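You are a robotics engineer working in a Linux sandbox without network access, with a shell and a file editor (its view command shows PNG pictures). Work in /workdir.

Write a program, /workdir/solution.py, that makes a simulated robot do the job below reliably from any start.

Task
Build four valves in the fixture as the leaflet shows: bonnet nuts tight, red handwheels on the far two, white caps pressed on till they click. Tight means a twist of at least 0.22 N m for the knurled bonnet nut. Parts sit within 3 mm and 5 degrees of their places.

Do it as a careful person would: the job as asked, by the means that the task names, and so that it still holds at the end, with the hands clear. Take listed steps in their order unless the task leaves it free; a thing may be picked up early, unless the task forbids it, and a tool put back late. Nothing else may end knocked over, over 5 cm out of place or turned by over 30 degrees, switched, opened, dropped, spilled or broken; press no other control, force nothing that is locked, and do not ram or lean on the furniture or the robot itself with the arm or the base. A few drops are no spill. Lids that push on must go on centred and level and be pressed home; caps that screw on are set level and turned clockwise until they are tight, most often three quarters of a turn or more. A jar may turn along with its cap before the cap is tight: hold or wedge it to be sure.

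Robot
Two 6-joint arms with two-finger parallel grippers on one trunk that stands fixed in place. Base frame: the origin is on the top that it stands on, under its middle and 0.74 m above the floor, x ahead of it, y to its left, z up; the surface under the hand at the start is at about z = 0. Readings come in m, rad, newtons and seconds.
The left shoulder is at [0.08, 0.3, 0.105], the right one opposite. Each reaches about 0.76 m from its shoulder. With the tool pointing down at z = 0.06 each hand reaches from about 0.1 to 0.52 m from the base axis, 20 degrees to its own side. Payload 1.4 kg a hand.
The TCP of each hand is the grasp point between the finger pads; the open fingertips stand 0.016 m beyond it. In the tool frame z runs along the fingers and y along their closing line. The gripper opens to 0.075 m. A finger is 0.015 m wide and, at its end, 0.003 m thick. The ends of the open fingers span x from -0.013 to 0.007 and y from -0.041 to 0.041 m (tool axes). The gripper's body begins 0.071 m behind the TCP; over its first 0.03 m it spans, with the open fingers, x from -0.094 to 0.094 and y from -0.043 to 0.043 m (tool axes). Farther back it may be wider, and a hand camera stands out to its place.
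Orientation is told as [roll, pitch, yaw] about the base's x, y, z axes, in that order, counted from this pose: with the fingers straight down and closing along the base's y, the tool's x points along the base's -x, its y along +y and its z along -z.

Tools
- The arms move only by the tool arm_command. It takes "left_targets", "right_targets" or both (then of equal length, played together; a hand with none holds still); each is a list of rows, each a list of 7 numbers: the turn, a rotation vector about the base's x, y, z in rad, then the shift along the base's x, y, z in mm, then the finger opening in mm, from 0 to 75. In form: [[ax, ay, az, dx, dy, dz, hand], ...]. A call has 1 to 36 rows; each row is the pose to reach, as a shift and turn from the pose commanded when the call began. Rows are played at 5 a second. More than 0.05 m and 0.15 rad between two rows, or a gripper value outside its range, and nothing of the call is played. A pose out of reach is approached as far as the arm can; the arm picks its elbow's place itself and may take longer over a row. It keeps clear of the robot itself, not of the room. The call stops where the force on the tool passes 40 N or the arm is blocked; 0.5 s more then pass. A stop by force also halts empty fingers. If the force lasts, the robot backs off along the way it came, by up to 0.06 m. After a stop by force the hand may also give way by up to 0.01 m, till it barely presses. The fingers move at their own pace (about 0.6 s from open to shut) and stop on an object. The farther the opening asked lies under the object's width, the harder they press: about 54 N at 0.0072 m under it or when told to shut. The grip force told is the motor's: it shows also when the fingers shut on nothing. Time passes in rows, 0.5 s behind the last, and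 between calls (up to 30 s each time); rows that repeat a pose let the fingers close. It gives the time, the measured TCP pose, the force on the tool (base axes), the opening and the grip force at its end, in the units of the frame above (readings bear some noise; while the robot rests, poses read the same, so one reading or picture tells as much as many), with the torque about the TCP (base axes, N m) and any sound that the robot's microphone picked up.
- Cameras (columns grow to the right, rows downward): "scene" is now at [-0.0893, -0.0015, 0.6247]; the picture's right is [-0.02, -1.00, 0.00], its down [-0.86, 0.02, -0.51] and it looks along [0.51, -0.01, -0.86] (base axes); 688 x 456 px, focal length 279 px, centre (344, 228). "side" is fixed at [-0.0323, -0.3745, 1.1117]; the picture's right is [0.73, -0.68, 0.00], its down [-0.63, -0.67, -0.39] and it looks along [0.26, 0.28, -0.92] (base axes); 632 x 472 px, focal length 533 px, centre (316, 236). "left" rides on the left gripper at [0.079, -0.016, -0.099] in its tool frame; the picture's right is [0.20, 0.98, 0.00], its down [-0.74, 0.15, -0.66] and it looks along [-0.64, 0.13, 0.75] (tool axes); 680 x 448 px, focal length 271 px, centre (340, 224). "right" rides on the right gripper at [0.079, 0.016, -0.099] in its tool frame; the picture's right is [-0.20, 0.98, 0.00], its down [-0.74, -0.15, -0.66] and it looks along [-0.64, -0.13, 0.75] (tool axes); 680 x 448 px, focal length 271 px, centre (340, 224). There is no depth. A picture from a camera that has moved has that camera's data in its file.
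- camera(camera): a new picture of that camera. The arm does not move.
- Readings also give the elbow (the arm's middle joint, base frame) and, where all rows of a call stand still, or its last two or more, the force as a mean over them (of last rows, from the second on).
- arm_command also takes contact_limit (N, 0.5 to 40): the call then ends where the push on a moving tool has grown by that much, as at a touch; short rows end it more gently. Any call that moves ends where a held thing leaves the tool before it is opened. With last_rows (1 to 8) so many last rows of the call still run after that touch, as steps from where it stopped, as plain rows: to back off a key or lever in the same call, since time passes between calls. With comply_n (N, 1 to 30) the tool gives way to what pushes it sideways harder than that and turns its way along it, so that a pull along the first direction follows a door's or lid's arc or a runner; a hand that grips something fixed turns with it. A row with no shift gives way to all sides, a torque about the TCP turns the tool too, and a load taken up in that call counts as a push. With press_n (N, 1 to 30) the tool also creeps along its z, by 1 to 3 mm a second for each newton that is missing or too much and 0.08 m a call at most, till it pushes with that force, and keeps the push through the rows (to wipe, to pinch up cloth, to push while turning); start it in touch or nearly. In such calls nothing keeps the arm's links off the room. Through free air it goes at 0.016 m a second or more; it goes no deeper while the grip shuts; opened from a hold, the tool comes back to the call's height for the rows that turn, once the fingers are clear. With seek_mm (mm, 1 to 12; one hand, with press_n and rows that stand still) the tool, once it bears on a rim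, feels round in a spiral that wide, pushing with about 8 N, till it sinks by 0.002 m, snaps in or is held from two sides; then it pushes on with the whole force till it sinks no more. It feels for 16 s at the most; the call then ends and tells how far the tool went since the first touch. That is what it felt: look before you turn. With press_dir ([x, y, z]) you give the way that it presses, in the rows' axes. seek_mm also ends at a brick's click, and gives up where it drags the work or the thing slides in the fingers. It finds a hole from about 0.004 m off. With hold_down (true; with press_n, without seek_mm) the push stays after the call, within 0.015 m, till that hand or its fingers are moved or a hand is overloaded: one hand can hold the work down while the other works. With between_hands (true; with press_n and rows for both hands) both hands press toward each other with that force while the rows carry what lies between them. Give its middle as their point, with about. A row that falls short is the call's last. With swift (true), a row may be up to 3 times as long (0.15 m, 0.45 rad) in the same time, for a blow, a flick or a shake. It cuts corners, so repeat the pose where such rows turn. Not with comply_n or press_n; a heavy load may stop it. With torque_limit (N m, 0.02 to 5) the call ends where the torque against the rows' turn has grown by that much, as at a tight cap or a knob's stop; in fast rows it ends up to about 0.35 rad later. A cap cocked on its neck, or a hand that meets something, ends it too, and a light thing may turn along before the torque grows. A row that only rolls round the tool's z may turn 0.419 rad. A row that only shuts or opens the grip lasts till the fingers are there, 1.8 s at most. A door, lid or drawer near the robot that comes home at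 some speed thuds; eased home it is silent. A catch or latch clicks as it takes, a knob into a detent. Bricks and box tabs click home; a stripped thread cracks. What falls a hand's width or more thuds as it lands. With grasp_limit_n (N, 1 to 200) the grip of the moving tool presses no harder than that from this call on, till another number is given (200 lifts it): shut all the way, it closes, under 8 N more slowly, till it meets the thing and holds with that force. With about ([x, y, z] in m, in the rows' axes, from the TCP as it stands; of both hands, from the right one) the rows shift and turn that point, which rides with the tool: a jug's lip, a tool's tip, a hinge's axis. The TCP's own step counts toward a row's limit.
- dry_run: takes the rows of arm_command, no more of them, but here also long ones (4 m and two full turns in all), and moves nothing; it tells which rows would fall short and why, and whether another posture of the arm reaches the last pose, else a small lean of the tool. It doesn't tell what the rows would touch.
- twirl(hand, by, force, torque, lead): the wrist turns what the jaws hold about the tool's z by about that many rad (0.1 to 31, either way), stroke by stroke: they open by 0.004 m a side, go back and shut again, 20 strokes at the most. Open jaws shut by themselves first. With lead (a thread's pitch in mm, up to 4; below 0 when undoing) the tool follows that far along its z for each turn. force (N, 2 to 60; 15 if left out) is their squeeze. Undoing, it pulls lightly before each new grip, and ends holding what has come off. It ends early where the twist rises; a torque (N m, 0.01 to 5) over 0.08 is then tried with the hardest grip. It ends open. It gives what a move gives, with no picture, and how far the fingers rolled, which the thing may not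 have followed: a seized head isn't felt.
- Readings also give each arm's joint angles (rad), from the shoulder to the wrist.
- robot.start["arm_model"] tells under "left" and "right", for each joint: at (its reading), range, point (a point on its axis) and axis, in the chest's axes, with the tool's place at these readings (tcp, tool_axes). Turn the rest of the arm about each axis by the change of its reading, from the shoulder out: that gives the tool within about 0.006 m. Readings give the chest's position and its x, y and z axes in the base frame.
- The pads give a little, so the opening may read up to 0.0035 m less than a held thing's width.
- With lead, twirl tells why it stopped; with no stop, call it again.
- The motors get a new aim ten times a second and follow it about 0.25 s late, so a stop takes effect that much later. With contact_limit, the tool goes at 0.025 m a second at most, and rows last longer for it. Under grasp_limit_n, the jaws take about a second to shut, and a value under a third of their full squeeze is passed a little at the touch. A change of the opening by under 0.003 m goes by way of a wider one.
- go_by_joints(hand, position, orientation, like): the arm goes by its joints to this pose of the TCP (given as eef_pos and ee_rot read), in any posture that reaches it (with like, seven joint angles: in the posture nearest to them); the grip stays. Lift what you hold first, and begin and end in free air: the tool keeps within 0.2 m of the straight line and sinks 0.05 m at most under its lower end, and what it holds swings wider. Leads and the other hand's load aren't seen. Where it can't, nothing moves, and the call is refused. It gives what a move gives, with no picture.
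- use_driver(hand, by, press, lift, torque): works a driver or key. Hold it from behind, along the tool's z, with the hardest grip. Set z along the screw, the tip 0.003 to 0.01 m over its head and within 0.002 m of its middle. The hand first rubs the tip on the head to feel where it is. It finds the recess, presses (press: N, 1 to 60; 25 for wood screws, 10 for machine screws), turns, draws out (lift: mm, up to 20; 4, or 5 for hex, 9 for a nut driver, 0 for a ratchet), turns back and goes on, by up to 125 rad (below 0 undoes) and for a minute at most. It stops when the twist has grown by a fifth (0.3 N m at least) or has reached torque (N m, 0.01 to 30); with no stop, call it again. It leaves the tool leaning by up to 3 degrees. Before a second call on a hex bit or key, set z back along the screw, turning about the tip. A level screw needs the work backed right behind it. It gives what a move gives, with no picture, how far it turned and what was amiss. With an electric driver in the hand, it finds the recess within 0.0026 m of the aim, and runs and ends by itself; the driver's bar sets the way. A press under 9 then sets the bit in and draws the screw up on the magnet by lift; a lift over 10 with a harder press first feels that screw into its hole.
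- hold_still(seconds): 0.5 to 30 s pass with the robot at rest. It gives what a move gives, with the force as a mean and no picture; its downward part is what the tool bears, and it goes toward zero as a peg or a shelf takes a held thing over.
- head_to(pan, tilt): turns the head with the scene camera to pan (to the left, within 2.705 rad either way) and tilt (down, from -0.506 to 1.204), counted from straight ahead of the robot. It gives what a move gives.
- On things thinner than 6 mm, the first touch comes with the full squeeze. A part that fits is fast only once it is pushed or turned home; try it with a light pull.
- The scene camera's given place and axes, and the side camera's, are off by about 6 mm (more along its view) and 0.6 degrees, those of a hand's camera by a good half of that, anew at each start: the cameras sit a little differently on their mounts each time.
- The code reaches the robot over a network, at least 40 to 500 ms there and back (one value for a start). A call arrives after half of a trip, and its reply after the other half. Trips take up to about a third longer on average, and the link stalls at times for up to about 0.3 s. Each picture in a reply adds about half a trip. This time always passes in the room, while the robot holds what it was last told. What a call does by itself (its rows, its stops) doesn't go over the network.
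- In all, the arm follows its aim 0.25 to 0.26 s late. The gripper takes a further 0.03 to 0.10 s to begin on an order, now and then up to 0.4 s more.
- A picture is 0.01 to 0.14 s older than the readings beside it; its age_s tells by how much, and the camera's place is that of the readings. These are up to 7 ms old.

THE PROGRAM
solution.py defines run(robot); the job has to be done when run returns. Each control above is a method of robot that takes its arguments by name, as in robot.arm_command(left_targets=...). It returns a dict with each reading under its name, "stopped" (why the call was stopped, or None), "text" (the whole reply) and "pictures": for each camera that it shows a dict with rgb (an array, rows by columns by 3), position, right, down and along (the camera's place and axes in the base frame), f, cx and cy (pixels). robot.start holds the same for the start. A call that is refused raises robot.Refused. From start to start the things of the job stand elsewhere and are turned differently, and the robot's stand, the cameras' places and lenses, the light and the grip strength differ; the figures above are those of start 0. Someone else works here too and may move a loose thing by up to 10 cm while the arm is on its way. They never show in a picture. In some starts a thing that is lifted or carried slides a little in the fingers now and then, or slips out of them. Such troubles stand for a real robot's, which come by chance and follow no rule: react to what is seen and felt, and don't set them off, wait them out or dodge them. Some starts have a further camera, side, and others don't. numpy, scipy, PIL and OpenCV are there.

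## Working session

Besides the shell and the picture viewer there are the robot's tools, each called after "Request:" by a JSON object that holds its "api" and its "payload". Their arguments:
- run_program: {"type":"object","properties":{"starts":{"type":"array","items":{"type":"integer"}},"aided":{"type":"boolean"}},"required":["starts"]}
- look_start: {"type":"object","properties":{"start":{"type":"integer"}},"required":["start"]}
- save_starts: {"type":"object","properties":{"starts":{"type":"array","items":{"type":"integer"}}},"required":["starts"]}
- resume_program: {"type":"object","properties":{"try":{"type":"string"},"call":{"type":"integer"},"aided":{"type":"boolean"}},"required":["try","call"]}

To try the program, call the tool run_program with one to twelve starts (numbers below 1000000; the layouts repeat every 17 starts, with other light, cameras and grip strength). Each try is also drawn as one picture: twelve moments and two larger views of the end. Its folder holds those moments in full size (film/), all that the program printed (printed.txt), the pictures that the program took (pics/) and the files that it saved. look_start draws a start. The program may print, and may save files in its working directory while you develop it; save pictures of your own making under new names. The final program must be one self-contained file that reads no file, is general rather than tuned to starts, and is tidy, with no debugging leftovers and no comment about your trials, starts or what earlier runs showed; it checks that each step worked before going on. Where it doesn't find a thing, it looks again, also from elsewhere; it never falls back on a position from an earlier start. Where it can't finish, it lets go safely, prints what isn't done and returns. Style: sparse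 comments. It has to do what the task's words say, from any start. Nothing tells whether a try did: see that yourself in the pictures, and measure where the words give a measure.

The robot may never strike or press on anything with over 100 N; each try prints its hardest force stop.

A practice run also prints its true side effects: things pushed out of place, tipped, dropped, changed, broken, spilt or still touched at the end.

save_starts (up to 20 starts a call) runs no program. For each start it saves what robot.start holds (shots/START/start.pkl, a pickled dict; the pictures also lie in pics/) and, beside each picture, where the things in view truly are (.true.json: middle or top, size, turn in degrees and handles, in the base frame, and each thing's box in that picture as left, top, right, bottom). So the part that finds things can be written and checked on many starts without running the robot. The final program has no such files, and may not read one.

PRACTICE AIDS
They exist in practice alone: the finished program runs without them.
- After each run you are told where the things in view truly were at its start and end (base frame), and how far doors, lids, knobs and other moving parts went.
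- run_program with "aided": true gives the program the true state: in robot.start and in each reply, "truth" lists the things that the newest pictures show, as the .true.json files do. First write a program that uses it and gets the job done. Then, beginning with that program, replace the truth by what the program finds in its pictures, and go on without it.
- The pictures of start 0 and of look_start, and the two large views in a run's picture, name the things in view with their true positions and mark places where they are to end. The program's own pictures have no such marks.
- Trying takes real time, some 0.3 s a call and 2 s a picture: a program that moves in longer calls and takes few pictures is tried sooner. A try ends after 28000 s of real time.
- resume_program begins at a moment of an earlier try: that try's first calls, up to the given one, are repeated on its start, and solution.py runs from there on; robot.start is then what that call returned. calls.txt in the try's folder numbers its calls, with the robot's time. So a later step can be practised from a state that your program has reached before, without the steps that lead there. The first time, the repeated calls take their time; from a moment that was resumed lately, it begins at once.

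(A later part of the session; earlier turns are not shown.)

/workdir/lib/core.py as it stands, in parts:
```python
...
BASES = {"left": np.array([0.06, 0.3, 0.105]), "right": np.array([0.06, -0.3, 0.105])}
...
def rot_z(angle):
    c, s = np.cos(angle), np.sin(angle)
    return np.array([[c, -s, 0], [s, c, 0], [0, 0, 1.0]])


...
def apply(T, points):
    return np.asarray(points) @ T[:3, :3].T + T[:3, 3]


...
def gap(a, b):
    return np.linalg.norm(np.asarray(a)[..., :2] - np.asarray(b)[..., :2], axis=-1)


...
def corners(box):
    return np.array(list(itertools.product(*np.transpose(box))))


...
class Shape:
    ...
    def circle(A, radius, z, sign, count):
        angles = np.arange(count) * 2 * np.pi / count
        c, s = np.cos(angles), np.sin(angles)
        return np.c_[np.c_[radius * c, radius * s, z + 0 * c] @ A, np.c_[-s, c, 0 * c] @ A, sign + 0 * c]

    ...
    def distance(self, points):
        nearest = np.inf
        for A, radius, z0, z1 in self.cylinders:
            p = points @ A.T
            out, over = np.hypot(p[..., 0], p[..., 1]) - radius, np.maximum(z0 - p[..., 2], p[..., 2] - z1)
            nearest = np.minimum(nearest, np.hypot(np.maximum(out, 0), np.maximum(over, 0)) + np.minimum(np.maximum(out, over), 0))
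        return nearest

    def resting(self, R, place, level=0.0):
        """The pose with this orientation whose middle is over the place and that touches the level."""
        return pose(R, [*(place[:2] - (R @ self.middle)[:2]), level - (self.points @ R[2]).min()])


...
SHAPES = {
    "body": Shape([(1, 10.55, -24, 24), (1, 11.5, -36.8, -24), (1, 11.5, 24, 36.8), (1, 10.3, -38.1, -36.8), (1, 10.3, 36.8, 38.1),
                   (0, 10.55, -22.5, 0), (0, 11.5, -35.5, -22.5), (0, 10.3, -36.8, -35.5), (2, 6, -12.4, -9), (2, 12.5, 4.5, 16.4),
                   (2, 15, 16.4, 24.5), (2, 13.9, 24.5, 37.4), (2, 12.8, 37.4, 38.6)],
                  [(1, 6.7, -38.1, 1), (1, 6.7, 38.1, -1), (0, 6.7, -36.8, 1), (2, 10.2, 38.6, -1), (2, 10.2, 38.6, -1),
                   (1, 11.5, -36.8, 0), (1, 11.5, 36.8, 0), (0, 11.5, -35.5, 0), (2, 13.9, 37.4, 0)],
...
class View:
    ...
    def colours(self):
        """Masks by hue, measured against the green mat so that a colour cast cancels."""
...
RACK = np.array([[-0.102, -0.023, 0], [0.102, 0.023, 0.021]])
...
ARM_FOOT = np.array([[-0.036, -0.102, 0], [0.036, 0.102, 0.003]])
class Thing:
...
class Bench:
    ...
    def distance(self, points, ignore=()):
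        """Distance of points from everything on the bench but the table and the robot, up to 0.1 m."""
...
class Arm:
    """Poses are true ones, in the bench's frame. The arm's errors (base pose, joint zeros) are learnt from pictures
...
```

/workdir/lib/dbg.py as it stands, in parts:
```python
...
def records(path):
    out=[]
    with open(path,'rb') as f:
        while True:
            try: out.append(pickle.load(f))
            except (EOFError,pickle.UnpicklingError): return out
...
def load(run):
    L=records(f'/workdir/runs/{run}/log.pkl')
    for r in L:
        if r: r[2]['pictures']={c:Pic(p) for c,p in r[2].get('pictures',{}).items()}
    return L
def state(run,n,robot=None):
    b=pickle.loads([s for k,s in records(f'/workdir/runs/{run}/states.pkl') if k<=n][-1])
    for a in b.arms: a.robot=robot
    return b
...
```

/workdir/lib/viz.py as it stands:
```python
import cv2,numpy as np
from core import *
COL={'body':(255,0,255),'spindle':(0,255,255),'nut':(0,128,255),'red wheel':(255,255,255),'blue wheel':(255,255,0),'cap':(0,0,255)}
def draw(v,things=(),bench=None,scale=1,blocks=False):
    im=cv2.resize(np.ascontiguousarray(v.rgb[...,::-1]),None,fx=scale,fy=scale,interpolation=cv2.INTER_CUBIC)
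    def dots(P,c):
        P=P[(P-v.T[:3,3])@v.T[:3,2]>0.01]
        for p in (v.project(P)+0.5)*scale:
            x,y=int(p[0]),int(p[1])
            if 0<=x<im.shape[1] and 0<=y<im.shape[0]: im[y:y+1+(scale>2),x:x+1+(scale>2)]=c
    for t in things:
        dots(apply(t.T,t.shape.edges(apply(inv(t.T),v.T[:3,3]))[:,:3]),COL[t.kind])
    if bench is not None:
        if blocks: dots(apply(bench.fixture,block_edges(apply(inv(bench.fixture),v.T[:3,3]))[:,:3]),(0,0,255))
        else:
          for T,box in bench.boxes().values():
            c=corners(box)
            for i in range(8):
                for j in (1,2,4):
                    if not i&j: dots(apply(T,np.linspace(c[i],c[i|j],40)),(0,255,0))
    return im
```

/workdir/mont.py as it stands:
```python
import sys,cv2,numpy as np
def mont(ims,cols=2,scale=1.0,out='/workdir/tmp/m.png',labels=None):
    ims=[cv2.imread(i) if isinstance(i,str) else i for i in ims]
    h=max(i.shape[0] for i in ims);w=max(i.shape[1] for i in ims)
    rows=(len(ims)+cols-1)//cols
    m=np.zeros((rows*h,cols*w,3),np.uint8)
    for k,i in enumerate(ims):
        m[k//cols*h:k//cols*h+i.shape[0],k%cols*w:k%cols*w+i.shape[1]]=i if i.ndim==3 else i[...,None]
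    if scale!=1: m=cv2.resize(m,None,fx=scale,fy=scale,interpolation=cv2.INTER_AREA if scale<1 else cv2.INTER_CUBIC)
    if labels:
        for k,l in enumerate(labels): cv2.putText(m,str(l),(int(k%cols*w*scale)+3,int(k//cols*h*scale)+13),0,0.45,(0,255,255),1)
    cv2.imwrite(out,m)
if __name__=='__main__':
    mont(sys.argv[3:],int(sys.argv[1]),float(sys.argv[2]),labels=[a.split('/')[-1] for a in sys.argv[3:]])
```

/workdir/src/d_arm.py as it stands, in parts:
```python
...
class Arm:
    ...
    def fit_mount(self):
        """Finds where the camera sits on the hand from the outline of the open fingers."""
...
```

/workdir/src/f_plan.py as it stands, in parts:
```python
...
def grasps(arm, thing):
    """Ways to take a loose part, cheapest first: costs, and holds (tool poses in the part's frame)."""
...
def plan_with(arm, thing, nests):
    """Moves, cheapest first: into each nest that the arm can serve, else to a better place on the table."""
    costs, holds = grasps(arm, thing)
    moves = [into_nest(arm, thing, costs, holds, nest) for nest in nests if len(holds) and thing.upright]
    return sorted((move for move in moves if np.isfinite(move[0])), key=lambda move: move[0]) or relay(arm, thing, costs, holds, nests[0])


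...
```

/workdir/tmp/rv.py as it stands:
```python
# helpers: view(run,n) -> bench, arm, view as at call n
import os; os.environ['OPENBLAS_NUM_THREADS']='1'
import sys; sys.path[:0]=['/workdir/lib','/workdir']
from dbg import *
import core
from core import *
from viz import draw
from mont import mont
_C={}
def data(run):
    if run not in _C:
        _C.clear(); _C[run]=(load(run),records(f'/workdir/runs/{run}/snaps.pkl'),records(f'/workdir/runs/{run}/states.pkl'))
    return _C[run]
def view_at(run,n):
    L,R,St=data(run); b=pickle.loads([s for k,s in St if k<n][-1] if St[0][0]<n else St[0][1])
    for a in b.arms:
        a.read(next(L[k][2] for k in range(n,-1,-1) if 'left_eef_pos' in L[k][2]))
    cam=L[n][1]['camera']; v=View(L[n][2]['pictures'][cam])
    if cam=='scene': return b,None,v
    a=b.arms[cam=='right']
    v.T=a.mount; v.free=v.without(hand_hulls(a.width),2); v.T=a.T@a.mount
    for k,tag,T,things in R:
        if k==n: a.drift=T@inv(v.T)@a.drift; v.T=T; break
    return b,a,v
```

Request:
{"api": "save_starts", "payload": {"starts": [1000,1001,1002,1003,1004,1005,1006,1007,1008,1009,1010,1011,1012,1013,1014,1015,1016,1017,1018,1019]}}

```text
shots/1000: start.pkl, pics/000_scene.true.json, pics/000_right.true.json, pics/000_left.true.json, pics/000_side.true.json
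shots/1001: start.pkl, pics/000_scene.true.json, pics/000_right.true.json, pics/000_left.true.json, pics/000_side.true.json
shots/1002: start.pkl, pics/000_scene.true.json, pics/000_right.true.json, pics/000_left.true.json, pics/000_side.true.json
shots/1003: start.pkl, pics/000_scene.true.json, pics/000_right.true.json, pics/000_left.true.json, pics/000_side.true.json
shots/1004: start.pkl, pics/000_scene.true.json, pics/000_right.true.json, pics/000_left.true.json, pics/000_side.true.json
shots/1005: start.pkl, pics/000_scene.true.json, pics/000_right.true.json, pics/000_left.true.json, pics/000_side.true.json
shots/1006: start.pkl, pics/000_scene.true.json, pics/000_right.true.json, pics/000_left.true.json, pics/000_side.true.json
shots/1007: start.pkl, pics/000_scene.true.json, pics/000_right.true.json, pics/000_left.true.json, pics/000_side.true.json
shots/1008: start.pkl, pics/000_scene.true.json, pics/000_right.true.json, pics/000_left.true.json, pics/000_side.true.json
shots/1009: start.pkl, pics/000_scene.true.json, pics/000_right.true.json, pics/000_left.true.json, pics/000_side.true.json
shots/1010: start.pkl, pics/000_scene.true.json, pics/000_right.true.json, pics/000_left.true.json, pics/000_side.true.json
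shots/1011: start.pkl, pics/000_scene.true.json, pics/000_right.true.json, pics/000_left.true.json, pics/000_side.true.json
shots/1012: start.pkl, pics/000_scene.true.json, pics/000_right.true.json, pics/000_left.true.json, pics/000_side.true.json
shots/1013: start.pkl, pics/000_scene.true.json, pics/000_right.true.json, pics/000_left.true.json, pics/000_side.true.json
shots/1014: start.pkl, pics/000_scene.true.json, pics/000_right.true.json, pics/000_left.true.json, pics/000_side.true.json
shots/1015: start.pkl, pics/000_scene.true.json, pics/000_right.true.json, pics/000_left.true.json, pics/000_side.true.json
shots/1016: start.pkl, pics/000_scene.true.json, pics/000_right.true.json, pics/000_left.true.json, pics/000_side.true.json
shots/1017: start.pkl, pics/000_scene.true.json, pics/000_right.true.json, pics/000_left.true.json, pics/000_side.true.json
shots/1018: start.pkl, pics/000_scene.true.json, pics/000_right.true.json, pics/000_left.true.json, pics/000_side.true.json
shots/1019: start.pkl, pics/000_scene.true.json, pics/000_right.true.json, pics/000_left.true.json, pics/000_side.true.json
```

```bash
ls /workdir/shots/1000 /workdir/shots/1000/pics
```

```text
/workdir/shots/1000:
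pics
start.pkl

/workdir/shots/1000/pics:
000_left.json
000_left.png
000_left.true.json
000_right.json
000_right.png
000_right.true.json
000_scene.json
000_scene.png
000_scene.true.json
000_side.json
000_side.png
000_side.true.json
```

```bash
cd /workdir/tmp; cat > k5.py <<'EOF'
from rv import *
import glob,os
def stats(name,st):
    row=[name]
    for cam in ('scene','left','right'):
        p=st['pictures'][cam]; v=View(p); m=v.colours['mat']>0
        rgb=np.median(v.rgb[m],0); g=v.rgb[...,1].astype(np.float32)
        noise=np.median(np.abs(g-cv2.GaussianBlur(g,(0,0),1.5))[m])*1.5
        s=np.percentile(np.abs(cv2.Laplacian(cv2.GaussianBlur(g,(0,0),0.6),-1)),99.7)/np.percentile(np.abs(cv2.Laplacian(cv2.GaussianBlur(g,(0,0),2),-1)),99.7)
        row.append('| f%3.0f %3.0f r%.2f b%.2f n%.1f s%.1f'%(p['f'],rgb[1],np.log((rgb[0]+8)/(rgb[1]+8)),np.log((rgb[2]+8)/(rgb[1]+8)),noise,s))
        if cam!='scene':
            class Rb:
                start=st
                def camera(camera): return st
            a=Arm(Rb,cam); sh,M=a.fit_mount()
            row.append('m%.2f %2.0f'%(sh,np.linalg.norm((M-a.mount)[:3,3])*1000))
    print(*row)
if 'old' in sys.argv:
  for d in sorted(glob.glob('/workdir/runs/02[23]_*')+glob.glob('/workdir/runs/01[79]_*')):
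    stats(d.split('start')[-1].rjust(4),pickle.load(open(d+'/log.pkl','rb'))[2])
for d in sorted(glob.glob('/workdir/shots/1???')):
    if int(d[-4:])>=int(sys.argv[1]): stats(d[-4:],pickle.load(open(d+'/start.pkl','rb')))
EOF
python3 k5.py 1000 old
```

```text
  10 | f352 111 r-0.28 b-0.07 n1.0 s9.8 | f271  91 r-0.24 b-0.11 n2.3 s3.3 m0.98  5 | f271 126 r-0.27 b-0.08 n2.3 s10.4 m0.95  2
  12 | f315 127 r-0.24 b-0.19 n1.1 s5.8 | f271 109 r-0.25 b-0.17 n0.9 s3.6 m0.99  2 | f271 112 r-0.22 b-0.16 n0.7 s8.3 m0.87  4
  13 | f299 135 r-0.28 b-0.12 n1.2 s6.3 | f271 135 r-0.30 b-0.13 n0.9 s3.5 m0.97  4 | f271 117 r-0.31 b-0.10 n1.0 s5.3 m0.94  3
  14 | f350 122 r-0.20 b-0.16 n1.7 s6.0 | f271 104 r-0.15 b-0.21 n1.4 s8.5 m0.97  7 | f271 114 r-0.21 b-0.13 n0.7 s4.0 m0.95  4
  15 | f340 133 r-0.25 b-0.14 n1.3 s7.3 | f271 140 r-0.16 b-0.21 n1.5 s6.7 m0.99  3 | f271 114 r-0.22 b-0.16 n2.1 s7.7 m0.97  8
  17 | f274 131 r-0.28 b-0.17 n1.2 s10.5 | f271 100 r-0.25 b-0.17 n1.0 s4.7 m0.99  4 | f271 107 r-0.23 b-0.19 n1.7 s3.5 m0.90  3
  18 | f276 135 r-0.25 b-0.13 n2.0 s6.4 | f271 114 r-0.28 b-0.12 n1.8 s4.7 m0.93  2 | f271 104 r-0.24 b-0.14 n0.8 s5.9 m0.94  4
   3 | f294 143 r-0.22 b-0.16 n1.3 s9.3 | f271 141 r-0.23 b-0.17 n2.4 s8.4 m0.99 10 | f271 108 r-0.16 b-0.23 n1.5 s4.7 m0.99  5
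   4 | f301 113 r-0.25 b-0.10 n1.1 s6.9 | f271 113 r-0.26 b-0.09 n1.1 s4.6 m0.99  9 | f271 104 r-0.24 b-0.11 n2.3 s5.7 m0.79 10
   5 | f273 132 r-0.18 b-0.16 n2.5 s8.5 | f271 124 r-0.24 b-0.16 n1.5 s3.8 m0.93  3 | f271 100 r-0.26 b-0.15 n2.0 s6.9 m0.94  3
   6 | f313 144 r-0.26 b-0.16 n2.5 s8.7 | f271 132 r-0.27 b-0.15 n1.3 s9.3 m0.99  6 | f271 137 r-0.27 b-0.15 n2.2 s7.4 m0.97  5
   8 | f328 123 r-0.26 b-0.16 n2.4 s6.9 | f271 107 r-0.25 b-0.14 n1.7 s6.5 m0.99  3 | f271 121 r-0.25 b-0.13 n1.5 s5.2 m0.91  9
  19 | f307 120 r-0.17 b-0.18 n2.0 s9.5 | f271 119 r-0.22 b-0.19 n0.8 s5.0 m0.99  3 | f271 116 r-0.18 b-0.19 n1.4 s9.1 m0.91  5
  22 | f287 145 r-0.23 b-0.14 n1.3 s7.5 | f271 121 r-0.23 b-0.15 n2.3 s4.9 m0.98  4 | f271 130 r-0.20 b-0.16 n0.7 s4.0 m0.97 10
  24 | f356 126 r-0.17 b-0.20 n2.1 s5.9 | f271 114 r-0.21 b-0.19 n2.3 s7.7 m0.98  2 | f271 136 r-0.15 b-0.21 n2.1 s6.1 m0.92  5
  26 | f279 161 r-0.22 b-0.15 n2.2 s10.6 | f271 124 r-0.25 b-0.17 n1.5 s6.0 m0.99  4 | f271 144 r-0.25 b-0.16 n1.3 s8.5 m0.94  2
  28 | f335 137 r-0.23 b-0.21 n1.4 s10.1 | f271 122 r-0.24 b-0.20 n1.4 s5.3 m0.95  5 | f271 140 r-0.25 b-0.20 n0.8 s6.9 m0.94  3
  33 | f284 137 r-0.21 b-0.13 n1.1 s8.4 | f271 145 r-0.23 b-0.16 n2.2 s4.8 m0.99  2 | f271 133 r-0.21 b-0.17 n1.0 s5.5 m0.88  6
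  34 | f266 131 r-0.25 b-0.15 n2.6 s6.2 | f271 125 r-0.28 b-0.15 n2.0 s3.7 m0.98  5 | f271 130 r-0.24 b-0.16 n1.3 s5.3 m0.84  2
  35 | f313 121 r-0.29 b-0.11 n1.5 s6.2 | f271 109 r-0.30 b-0.09 n1.1 s7.6 m0.91  6 | f271 118 r-0.25 b-0.13 n1.2 s5.2 m0.92  3
  37 | f292 122 r-0.28 b-0.10 n2.1 s5.9 | f271 121 r-0.32 b-0.11 n1.1 s5.7 m0.99  3 | f271 119 r-0.36 b-0.09 n1.1 s4.4 m0.98  3
  38 | f342 108 r-0.20 b-0.18 n1.8 s7.0 | f271  94 r-0.23 b-0.18 n1.3 s5.7 m0.99  5 | f271 102 r-0.22 b-0.20 n0.8 s4.2 m0.78  3
  44 | f335 143 r-0.27 b-0.13 n1.7 s10.0 | f271 116 r-0.28 b-0.16 n1.1 s3.0 m0.99  3 | f271 126 r-0.26 b-0.14 n0.7 s7.5 m0.97  6
   5 | f273 132 r-0.18 b-0.16 n2.5 s8.5 | f271 124 r-0.24 b-0.16 n1.5 s3.8 m0.93  3 | f271 100 r-0.26 b-0.15 n2.0 s6.9 m0.94  3
  20 | f292 138 r-0.23 b-0.12 n1.4 s9.7 | f271 132 r-0.30 b-0.12 n2.3 s4.4 m0.98  4 | f271 115 r-0.25 b-0.15 n0.7 s9.3 m0.98  2
  23 | f316 110 r-0.18 b-0.21 n2.6 s8.2 | f271  99 r-0.24 b-0.18 n0.8 s3.9 m0.99  6 | f271  99 r-0.17 b-0.21 n1.6 s9.7 m0.94  4
  25 | f357 133 r-0.22 b-0.20 n1.2 s9.0 | f271 105 r-0.24 b-0.18 n1.2 s7.9 m0.98  4 | f271 116 r-0.22 b-0.22 n1.0 s6.3 m0.93  2
  27 | f300 114 r-0.28 b-0.10 n1.6 s7.8 | f271  83 r-0.25 b-0.15 n1.1 s4.6 m0.99  5 | f271 104 r-0.25 b-0.14 n1.7 s4.8 m0.92  6
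  29 | f304 123 r-0.28 b-0.08 n1.2 s10.3 | f271 107 r-0.26 b-0.12 n1.0 s9.5 m0.99  2 | f271 117 r-0.24 b-0.11 n2.1 s7.7 m0.97  2
  30 | f301 147 r-0.19 b-0.16 n1.3 s10.3 | f271 101 r-0.24 b-0.16 n1.4 s8.0 m0.99  3 | f271 100 r-0.20 b-0.18 n1.3 s5.2 m0.97  9
  31 | f267 115 r-0.23 b-0.15 n2.0 s9.3 | f271 113 r-0.26 b-0.14 n1.5 s4.9 m0.97  9 | f271 129 r-0.28 b-0.12 n1.7 s8.9 m0.97  1
  32 | f293 129 r-0.20 b-0.18 n1.6 s8.6 | f271 123 r-0.25 b-0.15 n0.7 s5.4 m0.99  3 | f271 148 r-0.24 b-0.17 n2.3 s5.7 m0.97 11
  39 | f307 131 r-0.24 b-0.16 n2.6 s7.2 | f271 115 r-0.29 b-0.12 n1.3 s5.6 m0.99  7 | f271 109 r-0.24 b-0.13 n0.8 s9.5 m0.97  6
  47 | f270 116 r-0.27 b-0.12 n1.9 s10.1 | f271  81 r-0.24 b-0.13 n1.3 s6.6 m0.99  7 | f271 104 r-0.21 b-0.14 n1.7 s5.1 m0.95  3
  48 | f281 104 r-0.22 b-0.10 n1.4 s7.2 | f271  98 r-0.15 b-0.19 n1.9 s8.5 m0.94  3 | f271 102 r-0.20 b-0.16 n0.8 s7.9 m0.95  5
  56 | f355 118 r-0.28 b-0.18 n1.4 s8.2 | f271 124 r-0.28 b-0.16 n1.1 s3.3 m0.95  5 | f271 102 r-0.23 b-0.16 n0.7 s6.8 m0.99  5
  51 | f340 156 r-0.20 b-0.20 n1.6 s6.8 | f271 136 r-0.22 b-0.19 n1.5 s7.1 m0.99  7 | f271 124 r-0.20 b-0.19 n1.1 s6.9 m0.90  5
  52 | f335 119 r-0.30 b-0.13 n2.5 s5.8 | f271 113 r-0.27 b-0.18 n2.1 s9.9 m0.93  2 | f271 111 r-0.25 b-0.16 n1.8 s7.5 m0.94  4
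  53 | f274 136 r-0.25 b-0.16 n1.2 s9.5 | f271 120 r-0.24 b-0.17 n2.4 s4.1 m0.97  6 | f271 129 r-0.24 b-0.17 n0.8 s4.7 m0.87  2
  55 | f273 132 r-0.27 b-0.13 n1.5 s10.8 | f271 115 r-0.25 b-0.14 n1.2 s3.9 m0.99  3 | f271 139 r-0.26 b-0.11 n2.1 s5.7 m0.84  8
  58 | f354 116 r-0.31 b-0.17 n1.3 s5.7 | f271  98 r-0.29 b-0.17 n1.9 s5.6 m0.95 11 | f271 104 r-0.24 b-0.16 n0.9 s6.2 m0.92  6
  60 | f296 135 r-0.21 b-0.20 n1.3 s7.6 | f271 129 r-0.25 b-0.20 n1.3 s9.8 m0.99  3 | f271 117 r-0.24 b-0.21 n1.0 s5.1 m0.97  4
  61 | f275 106 r-0.21 b-0.14 n0.9 s7.2 | f271 111 r-0.27 b-0.10 n1.1 s4.0 m0.98  1 | f271  92 r-0.15 b-0.15 n1.5 s3.6 m0.93 10
  62 | f258 129 r-0.25 b-0.16 n1.9 s7.3 | f271 100 r-0.24 b-0.16 n0.8 s5.9 m0.95  5 | f271 109 r-0.23 b-0.17 n0.8 s8.5 m0.99  4
  65 | f351 120 r-0.26 b-0.14 n2.3 s6.2 | f271 106 r-0.26 b-0.14 n0.8 s6.8 m0.98  3 | f271 109 r-0.25 b-0.12 n1.2 s5.5 m0.95  5
  67 | f313 114 r-0.24 b-0.19 n1.6 s10.4 | f271 101 r-0.18 b-0.23 n0.7 s6.2 m0.99  9 | f271 123 r-0.23 b-0.16 n1.8 s5.7 m0.87  3
  73 | f264 125 r-0.23 b-0.17 n2.7 s10.1 | f271 114 r-0.24 b-0.16 n2.2 s6.5 m0.98  1 | f271 121 r-0.26 b-0.11 n0.9 s5.8 m0.98 12
  78 | f319 109 r-0.23 b-0.19 n1.0 s6.9 | f271 107 r-0.27 b-0.16 n0.7 s5.5 m0.99  3 | f271  92 r-0.21 b-0.21 n0.9 s5.8 m0.95  3
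1000 | f335 135 r-0.26 b-0.14 n1.4 s5.8 | f271 105 r-0.24 b-0.14 n1.4 s4.0 m0.95  3 | f271 104 r-0.24 b-0.15 n1.3 s6.5 m0.97  3
1001 | f270 120 r-0.22 b-0.15 n1.9 s9.1 | f271 107 r-0.27 b-0.14 n1.2 s3.7 m0.99  6 | f271 123 r-0.25 b-0.14 n1.9 s4.3 m0.97  2
1002 | f353  91 r-0.19 b-0.21 n1.3 s5.1 | f271 104 r-0.24 b-0.19 n2.2 s4.2 m0.99  7 | f271 110 r-0.24 b-0.18 n1.1 s3.5 m0.76  3
1003 | f257  93 r-0.26 b-0.14 n2.4 s6.9 | f271 104 r-0.28 b-0.16 n1.9 s4.8 m0.99  4 | f271 107 r-0.28 b-0.14 n1.2 s3.3 m0.92  4
1004 | f331 107 r-0.23 b-0.15 n1.2 s8.8 | f271 103 r-0.27 b-0.15 n1.1 s5.2 m0.99 11 | f271 100 r-0.23 b-0.13 n0.9 s4.8 m0.90  4
1005 | f315 115 r-0.27 b-0.13 n1.7 s10.3 | f271 113 r-0.28 b-0.11 n1.1 s8.2 m0.99  1 | f271 211 r-0.26 b-0.14 n1.7 s7.2 m0.94  4
1006 | f291 113 r-0.27 b-0.08 n2.5 s9.8 | f271  92 r-0.27 b-0.08 n0.9 s8.3 m0.99  8 | f271  94 r-0.29 b-0.07 n1.0 s7.9 m0.98  3
1007 | f284 109 r-0.22 b-0.17 n1.0 s11.0 | f271  93 r-0.26 b-0.17 n2.0 s7.5 m0.99  4 | f271 108 r-0.22 b-0.17 n1.6 s4.3 m0.79  4
1008 | f306 114 r-0.20 b-0.18 n1.0 s5.8 | f271 112 r-0.29 b-0.18 n0.9 s5.7 m0.98  4 | f271  92 r-0.24 b-0.17 n2.2 s7.5 m0.97  3
1009 | f332 124 r-0.27 b-0.16 n0.9 s6.3 | f271 109 r-0.28 b-0.16 n0.9 s9.3 m0.99  2 | f271  99 r-0.20 b-0.17 n1.0 s4.5 m0.98  4
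1010 | f340 116 r-0.28 b-0.11 n0.9 s9.2 | f271 107 r-0.26 b-0.13 n2.2 s8.4 m0.97  6 | f271  99 r-0.25 b-0.14 n0.7 s6.0 m0.92  3
1011 | f282 123 r-0.22 b-0.18 n2.3 s10.1 | f271 114 r-0.24 b-0.16 n1.3 s7.2 m0.98  2 | f271 143 r-0.23 b-0.18 n0.9 s7.4 m0.91  1
1012 | f347 123 r-0.26 b-0.11 n1.0 s10.0 | f271 115 r-0.22 b-0.15 n2.0 s6.3 m0.99  2 | f271 105 r-0.26 b-0.09 n1.9 s6.2 m0.95  7
1013 | f267 124 r-0.25 b-0.10 n2.0 s11.2 | f271 100 r-0.24 b-0.11 n0.7 s5.0 m0.99  2 | f271 109 r-0.26 b-0.09 n0.9 s9.3 m0.95  3
1014 | f279 117 r-0.25 b-0.15 n1.4 s6.0 | f271 131 r-0.31 b-0.13 n1.4 s5.5 m0.98  2 | f271 103 r-0.28 b-0.15 n0.9 s5.7 m0.94  7
1015 | f286 142 r-0.26 b-0.20 n1.2 s6.1 | f271 124 r-0.34 b-0.11 n1.2 s8.5 m0.99 10 | f271 137 r-0.23 b-0.18 n1.2 s6.3 m0.98  3
1016 | f321 115 r-0.30 b-0.10 n1.0 s10.2 | f271 117 r-0.30 b-0.14 n0.8 s5.7 m0.99  2 | f271 102 r-0.28 b-0.13 n0.8 s8.9 m0.95  7
1017 | f262 112 r-0.30 b-0.12 n1.0 s6.1 | f271  98 r-0.29 b-0.14 n1.5 s5.9 m0.95  5 | f271 107 r-0.26 b-0.16 n1.5 s9.2 m0.95  3
1018 | f330 138 r-0.22 b-0.13 n1.1 s7.1 | f271 137 r-0.24 b-0.15 n1.0 s3.3 m0.95  5 | f271 120 r-0.19 b-0.16 n2.2 s6.0 m0.97  2
1019 | f278  71 r-0.26 b-0.18 n1.5 s8.1 | f271 100 r-0.28 b-0.13 n0.9 s5.1 m0.99  8 | f271 102 r-0.25 b-0.13 n2.4 s4.1 m0.84  9
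```

```bash
cd /workdir/tmp; python3 - <<'EOF'
import cv2,numpy as np
ims=[]
for s in (1002,1003,1005,1007,1019):
    ims.append(np.hstack([cv2.resize(cv2.imread(f'/workdir/shots/{s}/pics/000_{c}.png'),(600,396)) for c in ('scene','left','right')]))
cv2.imwrite('m.png',np.vstack(ims))
EOF
```

```text
(no output)
```

View /workdir/tmp/m.png

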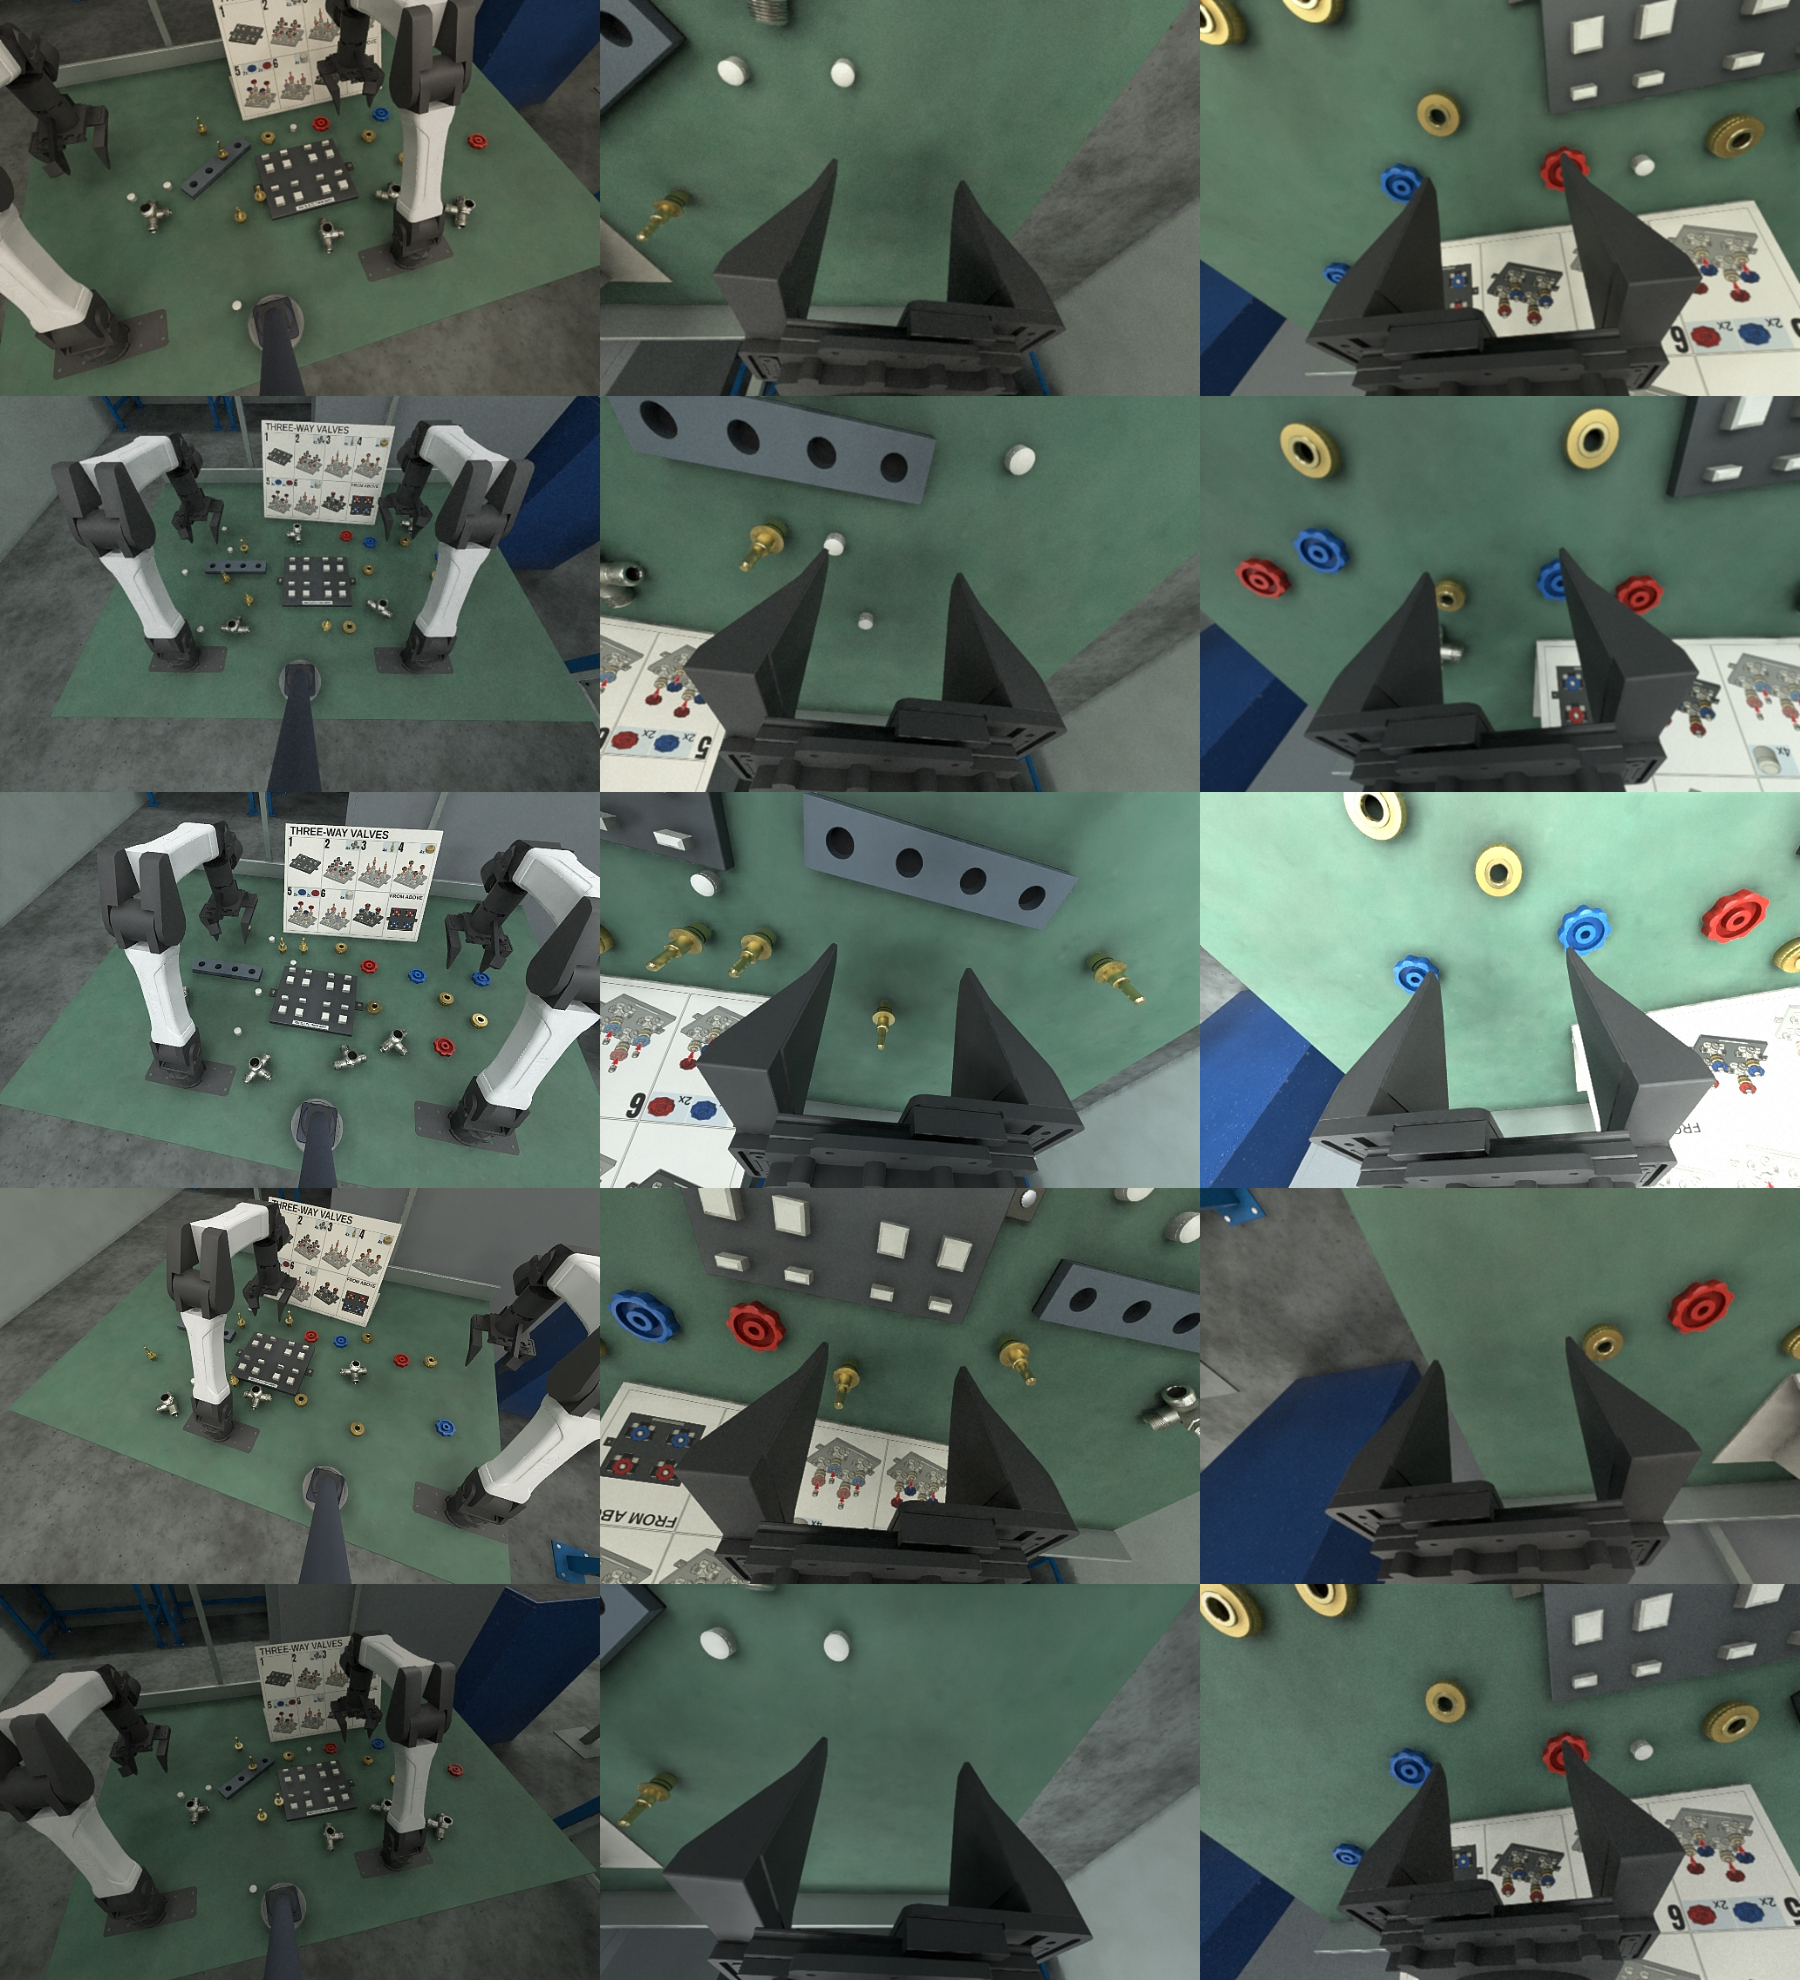

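```bash
cd /workdir/tmp; cat > c1.py <<'EOF'
from rv import *
import glob
# all parts in the 17 layouts as the program found them
seen={}
for d in sorted(glob.glob('/workdir/runs/01[79]_*')+glob.glob('/workdir/runs/02[23]_*')):
    run=d.split('/')[-1]; seen[int(run.split('start')[1])%17]=run
im=np.full((900,1700,3),255,np.uint8)
px=lambda p:(int(850-p[1]*1000),int(750-p[0]*1000))
COL={'body':(120,120,120),'spindle':(0,200,200),'nut':(0,128,255),'red wheel':(0,0,255),'blue wheel':(255,0,0),'cap':(0,160,0)}
for k,run in sorted(seen.items()):
    St=records(f'/workdir/runs/{run}/states.pkl'); b=pickle.loads(St[0][1])
    print(k,run,b.fixture[:2,3],sum(t.merit>0.6 for t in b.loose),b.leaflet is not None and b.leaflet[:2,3]-b.fixture[:2,3])
    for t in b.loose:
        if t.merit>0.6: cv2.circle(im,px(t.middle),6,COL[t.kind],-1 if t.upright else 2)
    if b.rack is not None: cv2.polylines(im,[np.array([px(p) for p in apply(b.rack,corners(RACK))[[0,2,6,4]]])],True,(200,200,200))
for base in BASES.values():
    cv2.circle(im,px(base),43,(0,0,0)); cv2.rectangle(im,px(base+ARM_FOOT[0]),px(base+ARM_FOOT[1]),(0,0,0))
    for r in (130,550): cv2.circle(im,px(base),r,(220,220,220))
cv2.circle(im,px([0,0]),48,(0,0,0))
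cv2.imwrite('m.png',im)
EOF
python3 c1.py
```

```text
0 023_start51 [ 0.328 -0.055] 20 [ 0.272 -0.019]
1 023_start52 [0.279 0.103] 20 [ 0.274 -0.021]
2 023_start53 [0.327 0.054] 20 [ 0.239 -0.065]
3 022_start20 [0.325 0.042] 20 [ 0.254 -0.007]
4 023_start55 [0.313 0.252] 20 [ 0.242 -0.029]
5 023_start73 [0.32  0.051] 19 [ 0.198 -0.09 ]
6 022_start23 [0.322 0.042] 20 [ 0.256 -0.024]
7 023_start58 [0.224 0.142] 19 [ 0.241 -0.096]
8 022_start25 [0.324 0.151] 20 [0.257 0.01 ]
9 023_start60 [ 0.32  -0.249] 19 [0.286 0.032]
10 023_start78 [ 0.325 -0.25 ] 20 [0.276 0.009]
11 023_start62 [0.318 0.04 ] 20 [ 0.24 -0.03]
12 022_start29 [0.332 0.055] 20 [ 0.277 -0.02 ]
13 022_start47 [0.322 0.058] 20 [ 0.264 -0.125]
14 023_start65 [0.329 0.093] 20 [0.262 0.097]
15 022_start32 [ 0.311 -0.154] 20 [0.218 0.051]
16 023_start67 [ 0.316 -0.154] 20 [ 0.218 -0.097]
```

View /workdir/tmp/m.png

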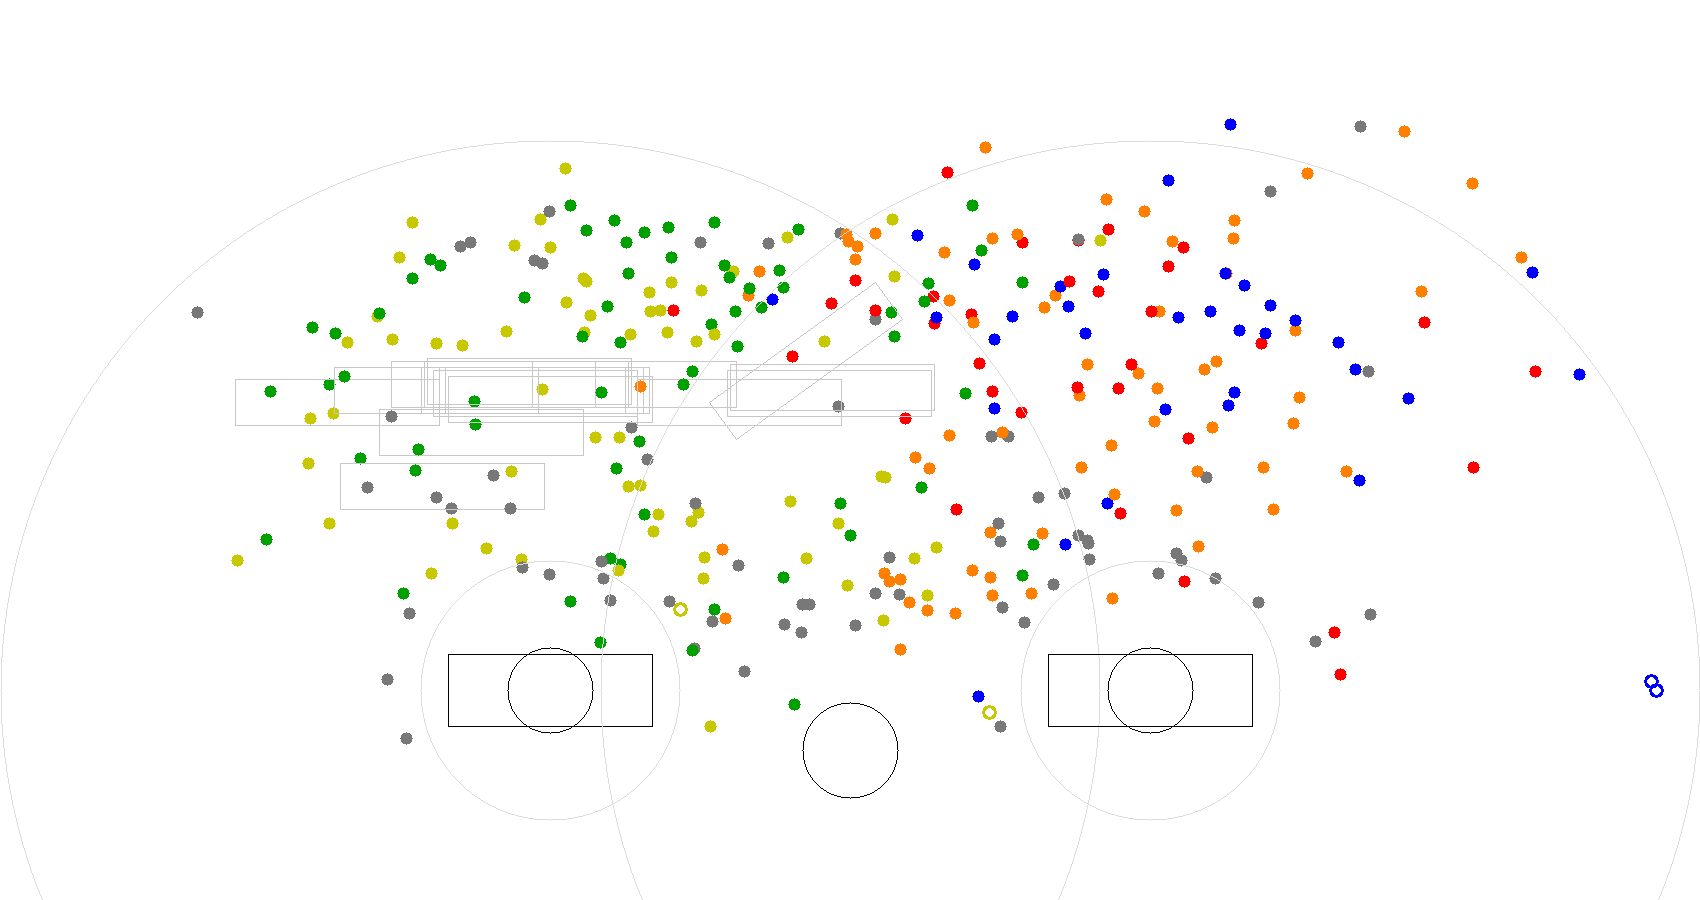

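```bash
cd /workdir/tmp; cat > c2.py <<'EOF'
from rv import *
b=state('023_start62',130); b.loose=[]; b.built=[[] for _ in range(4)]; b.rack=None
for a in b.arms: a.barred=[]; a.drift=np.eye(4)
for kind in sys.argv[1:]:
    kind=kind.replace('_',' '); sh=SHAPES[kind]; print(kind)
    foot=b.arms[0].foot()
    for x in np.arange(0.2,-0.09,-0.025):
        row=''
        for y in np.arange(0.475,-0.01,-0.025):
            t=Thing(kind,sh.resting(rot_z(x*77+y*131),np.array([x,y,0]))); 
            P=apply(t.T,sh.points)
            b.loose=[]
            if b.distance(P).min()<0 or gap(P,foot).min()<0.043: row+=' # '; continue
            b.loose=[t]
            c=grasps(b.arms[0],t)[0].min(initial=999)
            if c>60: c=min(c,grasps(b.arms[1],t)[0].min(initial=999))
            row+='%3d'%min(c,99) if c<999 else ' X '
        print('%4.0f'%(x*1000),row,flush=True)
    b.leaflet,keep=None,b.leaflet
    out=[]
    for r in np.arange(0.55,0.76,0.02):
        t=Thing(kind,sh.resting(np.eye(3),foot+r*np.array([0.8,0.6,0]))); b.loose=[t]
        m=plan_with(b.arms[0],t,[0,1,2,3]); out.append('%.2f:%s'%(r,'%.0f'%m[0][0] if m else 'X'))
    print(*out); b.leaflet=keep
EOF
(python3 c2.py body spindle red_wheel > c2a.txt &  python3 c2.py nut cap > c2b.txt; wait); cat c2a.txt c2b.txt
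```

```text
body
 200   0  0  0  0  0  0  0  0  0  0  0  0 #  #  #  #   0 #  #  # 
 175   0  0  0  0  0  0  0  1  1  1  0  0  0  0  0  0  0  0  0  0
 150   0  0  0  0  1  5  6 12 10  6  2  0  0  0  0  0  0  0  0  0
 125   0  0  0  4 #  #  #  #  #  #  #  #  #   0  0  0  0  0  0  0
 100   0  0  3 15 #  #  #  #  #  #  #  24 #   3  0  0  0  0  1  1
  75   0  0  5 #  #  #  #  #  #  #  #  #  #  #   0  0  1  2  4 # 
  50   0  0 #  #  #  #  #  #  #  #  #  #  51 #   1  0 #  #  #  # 
  25   0  0  2 #  #  #  #  #  #  #  #  #  #  #   1  1  6 #  #  # 
   0   0  0  1 #  #  #  #  #  #  #  #  #  #   1  0  1 #  #  #  # 
 -25   0  0  0  0  2 25 56 56 27 21 17 13  1  0  0  1 #  #  #  # 
 -50   0  0  0  0  0  3  6 10  9  3  1  0  0  0  0  1  5 #  #  # 
 -75   0  0  0  0  0  1  2  4  4  2  1  0  0  0  0  0  3 #  #  51
0.55:29 0.57:30 0.59:31 0.61:33 0.63:35 0.65:37 0.67:38 0.69:40 0.71:X 0.73:X 0.75:X
spindle
 200   0  0  0  0  0  0  0  0  0  0  0  0  0  0  1  1  1  1  1  1
 175   0  0  0  0  0  0  1  1  1  1  0  0  0  0  0  0  0  0  0  0
 150   0  0  0  0  1  4  6  8  8  5  2  0  0  0  0  0  0  0  0  0
 125   0  0  0  5 12 37 52 52 54 32 12  6  3  0  0  0  0  0  0  0
 100   0  0  4 18 60 89 X  #  #  89 49 36 15  3  0  0  0  0  0  1
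  75   0  0  8 37 99 X  #  #  #  #  X  79 37  7  0  0  0  2  4  5
  50   0  0  7 42 99 X  #  #  #  #  X  99 47 14  1  0  3 #  #  # 
  25   0  0  4 23 55 99 #  #  #  #  X  85 35 15  0  0  5 #  #  # 
   0   0  0  1  6 16 55 X  X  X  98 71 36  9  2  0  1  6 #  #  # 
 -25   0  0  0  0  2 24 44 37 21 18 16  9  1  0  0  1  5 #  #  # 
 -50   0  0  0  0  0  1  5 10  7  2  1  0  0  0  0  1  5  8 #  # 
 -75   0  0  0  0  0  1  2  3  3  2  1  0  0  0  0  1  3  7  8 46
0.55:28 0.57:29 0.59:30 0.61:32 0.63:34 0.65:35 0.67:37 0.69:39 0.71:X 0.73:X 0.75:X
red wheel
 200   0  0  0  0  0  0  0  0  0  0  0  0  1 #  #  #  #  #  #  # 
 175   0  0  0  0  1  2  3  3  3  2  1  0  1  0  0  0  0  1  1  1
 150   0  0  1  2  7 12 15 13 11  8  5  2  1  0  0  0  0  0  0  0
 125   0  0  3  7 21 51 95 78 64 44 14  8  4  1  0  0  0  0  0  0
 100   0  1  6 16 70 X  #  #  #  #  65 33 13  4  1  0  0  1  2  2
  75   0  2  7 35 X  X  #  #  #  #  X  86 34  7  2  1  2  3  5  8
  50   0  1  6 40 99 #  #  #  #  #  #  X  91 33  8  4  6 #  #  # 
  25   0  1  5 19 49 X  #  #  #  #  X  94 40 29 11  8 18 #  #  # 
   0   0  0  2  6 14 59 X  #  #  X  X  43 10  6  2  2 10 #  #  # 
 -25   0  0  0  2  8 26 99 56 44 54 31 12  8  1  0  1  5 #  #  # 
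 -50   0  0  0  0  6 11 29 17 10  8  6  5  1  0  0  1  5 #  #  # 
 -75   0  0  0  0  0  1  3  6  6  3  1  0  0  0  0  1  3  6 23 79
0.55:3 0.57:28 0.59:30 0.61:32 0.63:32 0.65:34 0.67:X 0.69:X 0.71:X 0.73:X 0.75:X
nut
 200   0  0  0  0  0  0  0  0  0  0  0  0  1 #  #  #   4  4  4  4
 175   0  0  0  0  0  2  2  3  2  2  1  0  1  0  0  0  0  1  1  1
 150   0  0  1  2  7 12 13 12 10  8  5  2  1  0  0  0  0  0  0  0
 125   0  0  3  7 20 50 85 72 59 40 15  8  4  1  0  0  0  0  0  0
 100   0  1  6 17 72 X  #  #  #  #  65 37 15  4  1  0  0  1  2  2
  75   0  2  8 38 X  X  #  #  #  #  X  98 38  8  2  1  2  3  5  8
  50   0  1  7 45 X  X  #  #  #  #  X  X  94 33  6  2  5 #  #  # 
  25   0  1  5 22 55 X  #  #  #  #  X  98 42 27 10  4 13 #  #  # 
   0   0  0  2  7 16 60 X  #  #  X  X  44 10  6  1  1  9 #  #  # 
 -25   0  0  0  2  7 26 90 46 37 44 28 12  7  1  0  1  5 #  #  # 
 -50   0  0  0  0  4 11 23 14  9  7  6  5  1  0  0  1  5 #  #  # 
 -75   0  0  0  0  0  1  3  6  5  2  1  0  0  0  0  1  3  6 23 78
0.55:4 0.57:28 0.59:30 0.61:32 0.63:32 0.65:34 0.67:X 0.69:X 0.71:X 0.73:X 0.75:X
cap
 200   0  0  0  0  0  0  0  0  0  0  0  0  1  2  4  3  4  4  3  3
 175   0  0  0  0  0  0  1  2  1  1  0  0  0  0  0  0  0  0  1  1
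 150   0  0  0  1  3  9 10  9  9  7  4  1  0  0  0  0  0  0  0  0
 125   0  0  2  7 19 48 67 59 51 30 15  9  4  1  0  0  0  0  0  0
 100   0  1  6 20 #  #  #  #  #  #  #  #  20  4  0  0  0  1  1  2
  75   0  1  9 46 #  #  #  #  #  #  #  #  48 10  1  0  1  3  5  8
  50   0  1 10 53 #  #  #  #  #  #  #  #  98 27  3  0  4  6 #  # 
  25   0  1  6 30 #  #  #  #  #  #  #  #  45 20  6  1  6 X  #  # 
   0   0  0  2  9 20 61 X  X  X  X  99 45 11  5  0  1  7 59 #  # 
 -25   0  0  0  1  5 26 62 32 27 26 23 12  3  1  0  1  5 X  #  # 
 -50   0  0  0  0  1  5 16 12  7  4  3  1  0  0  0  1  5 20 #  # 
 -75   0  0  0  0  0  1  2  3  4  2  1  0  0  0  0  0  3  6 22 77
0.55:3 0.57:28 0.59:30 0.61:32 0.63:32 0.65:34 0.67:X 0.69:X 0.71:X 0.73:X 0.75:X
```

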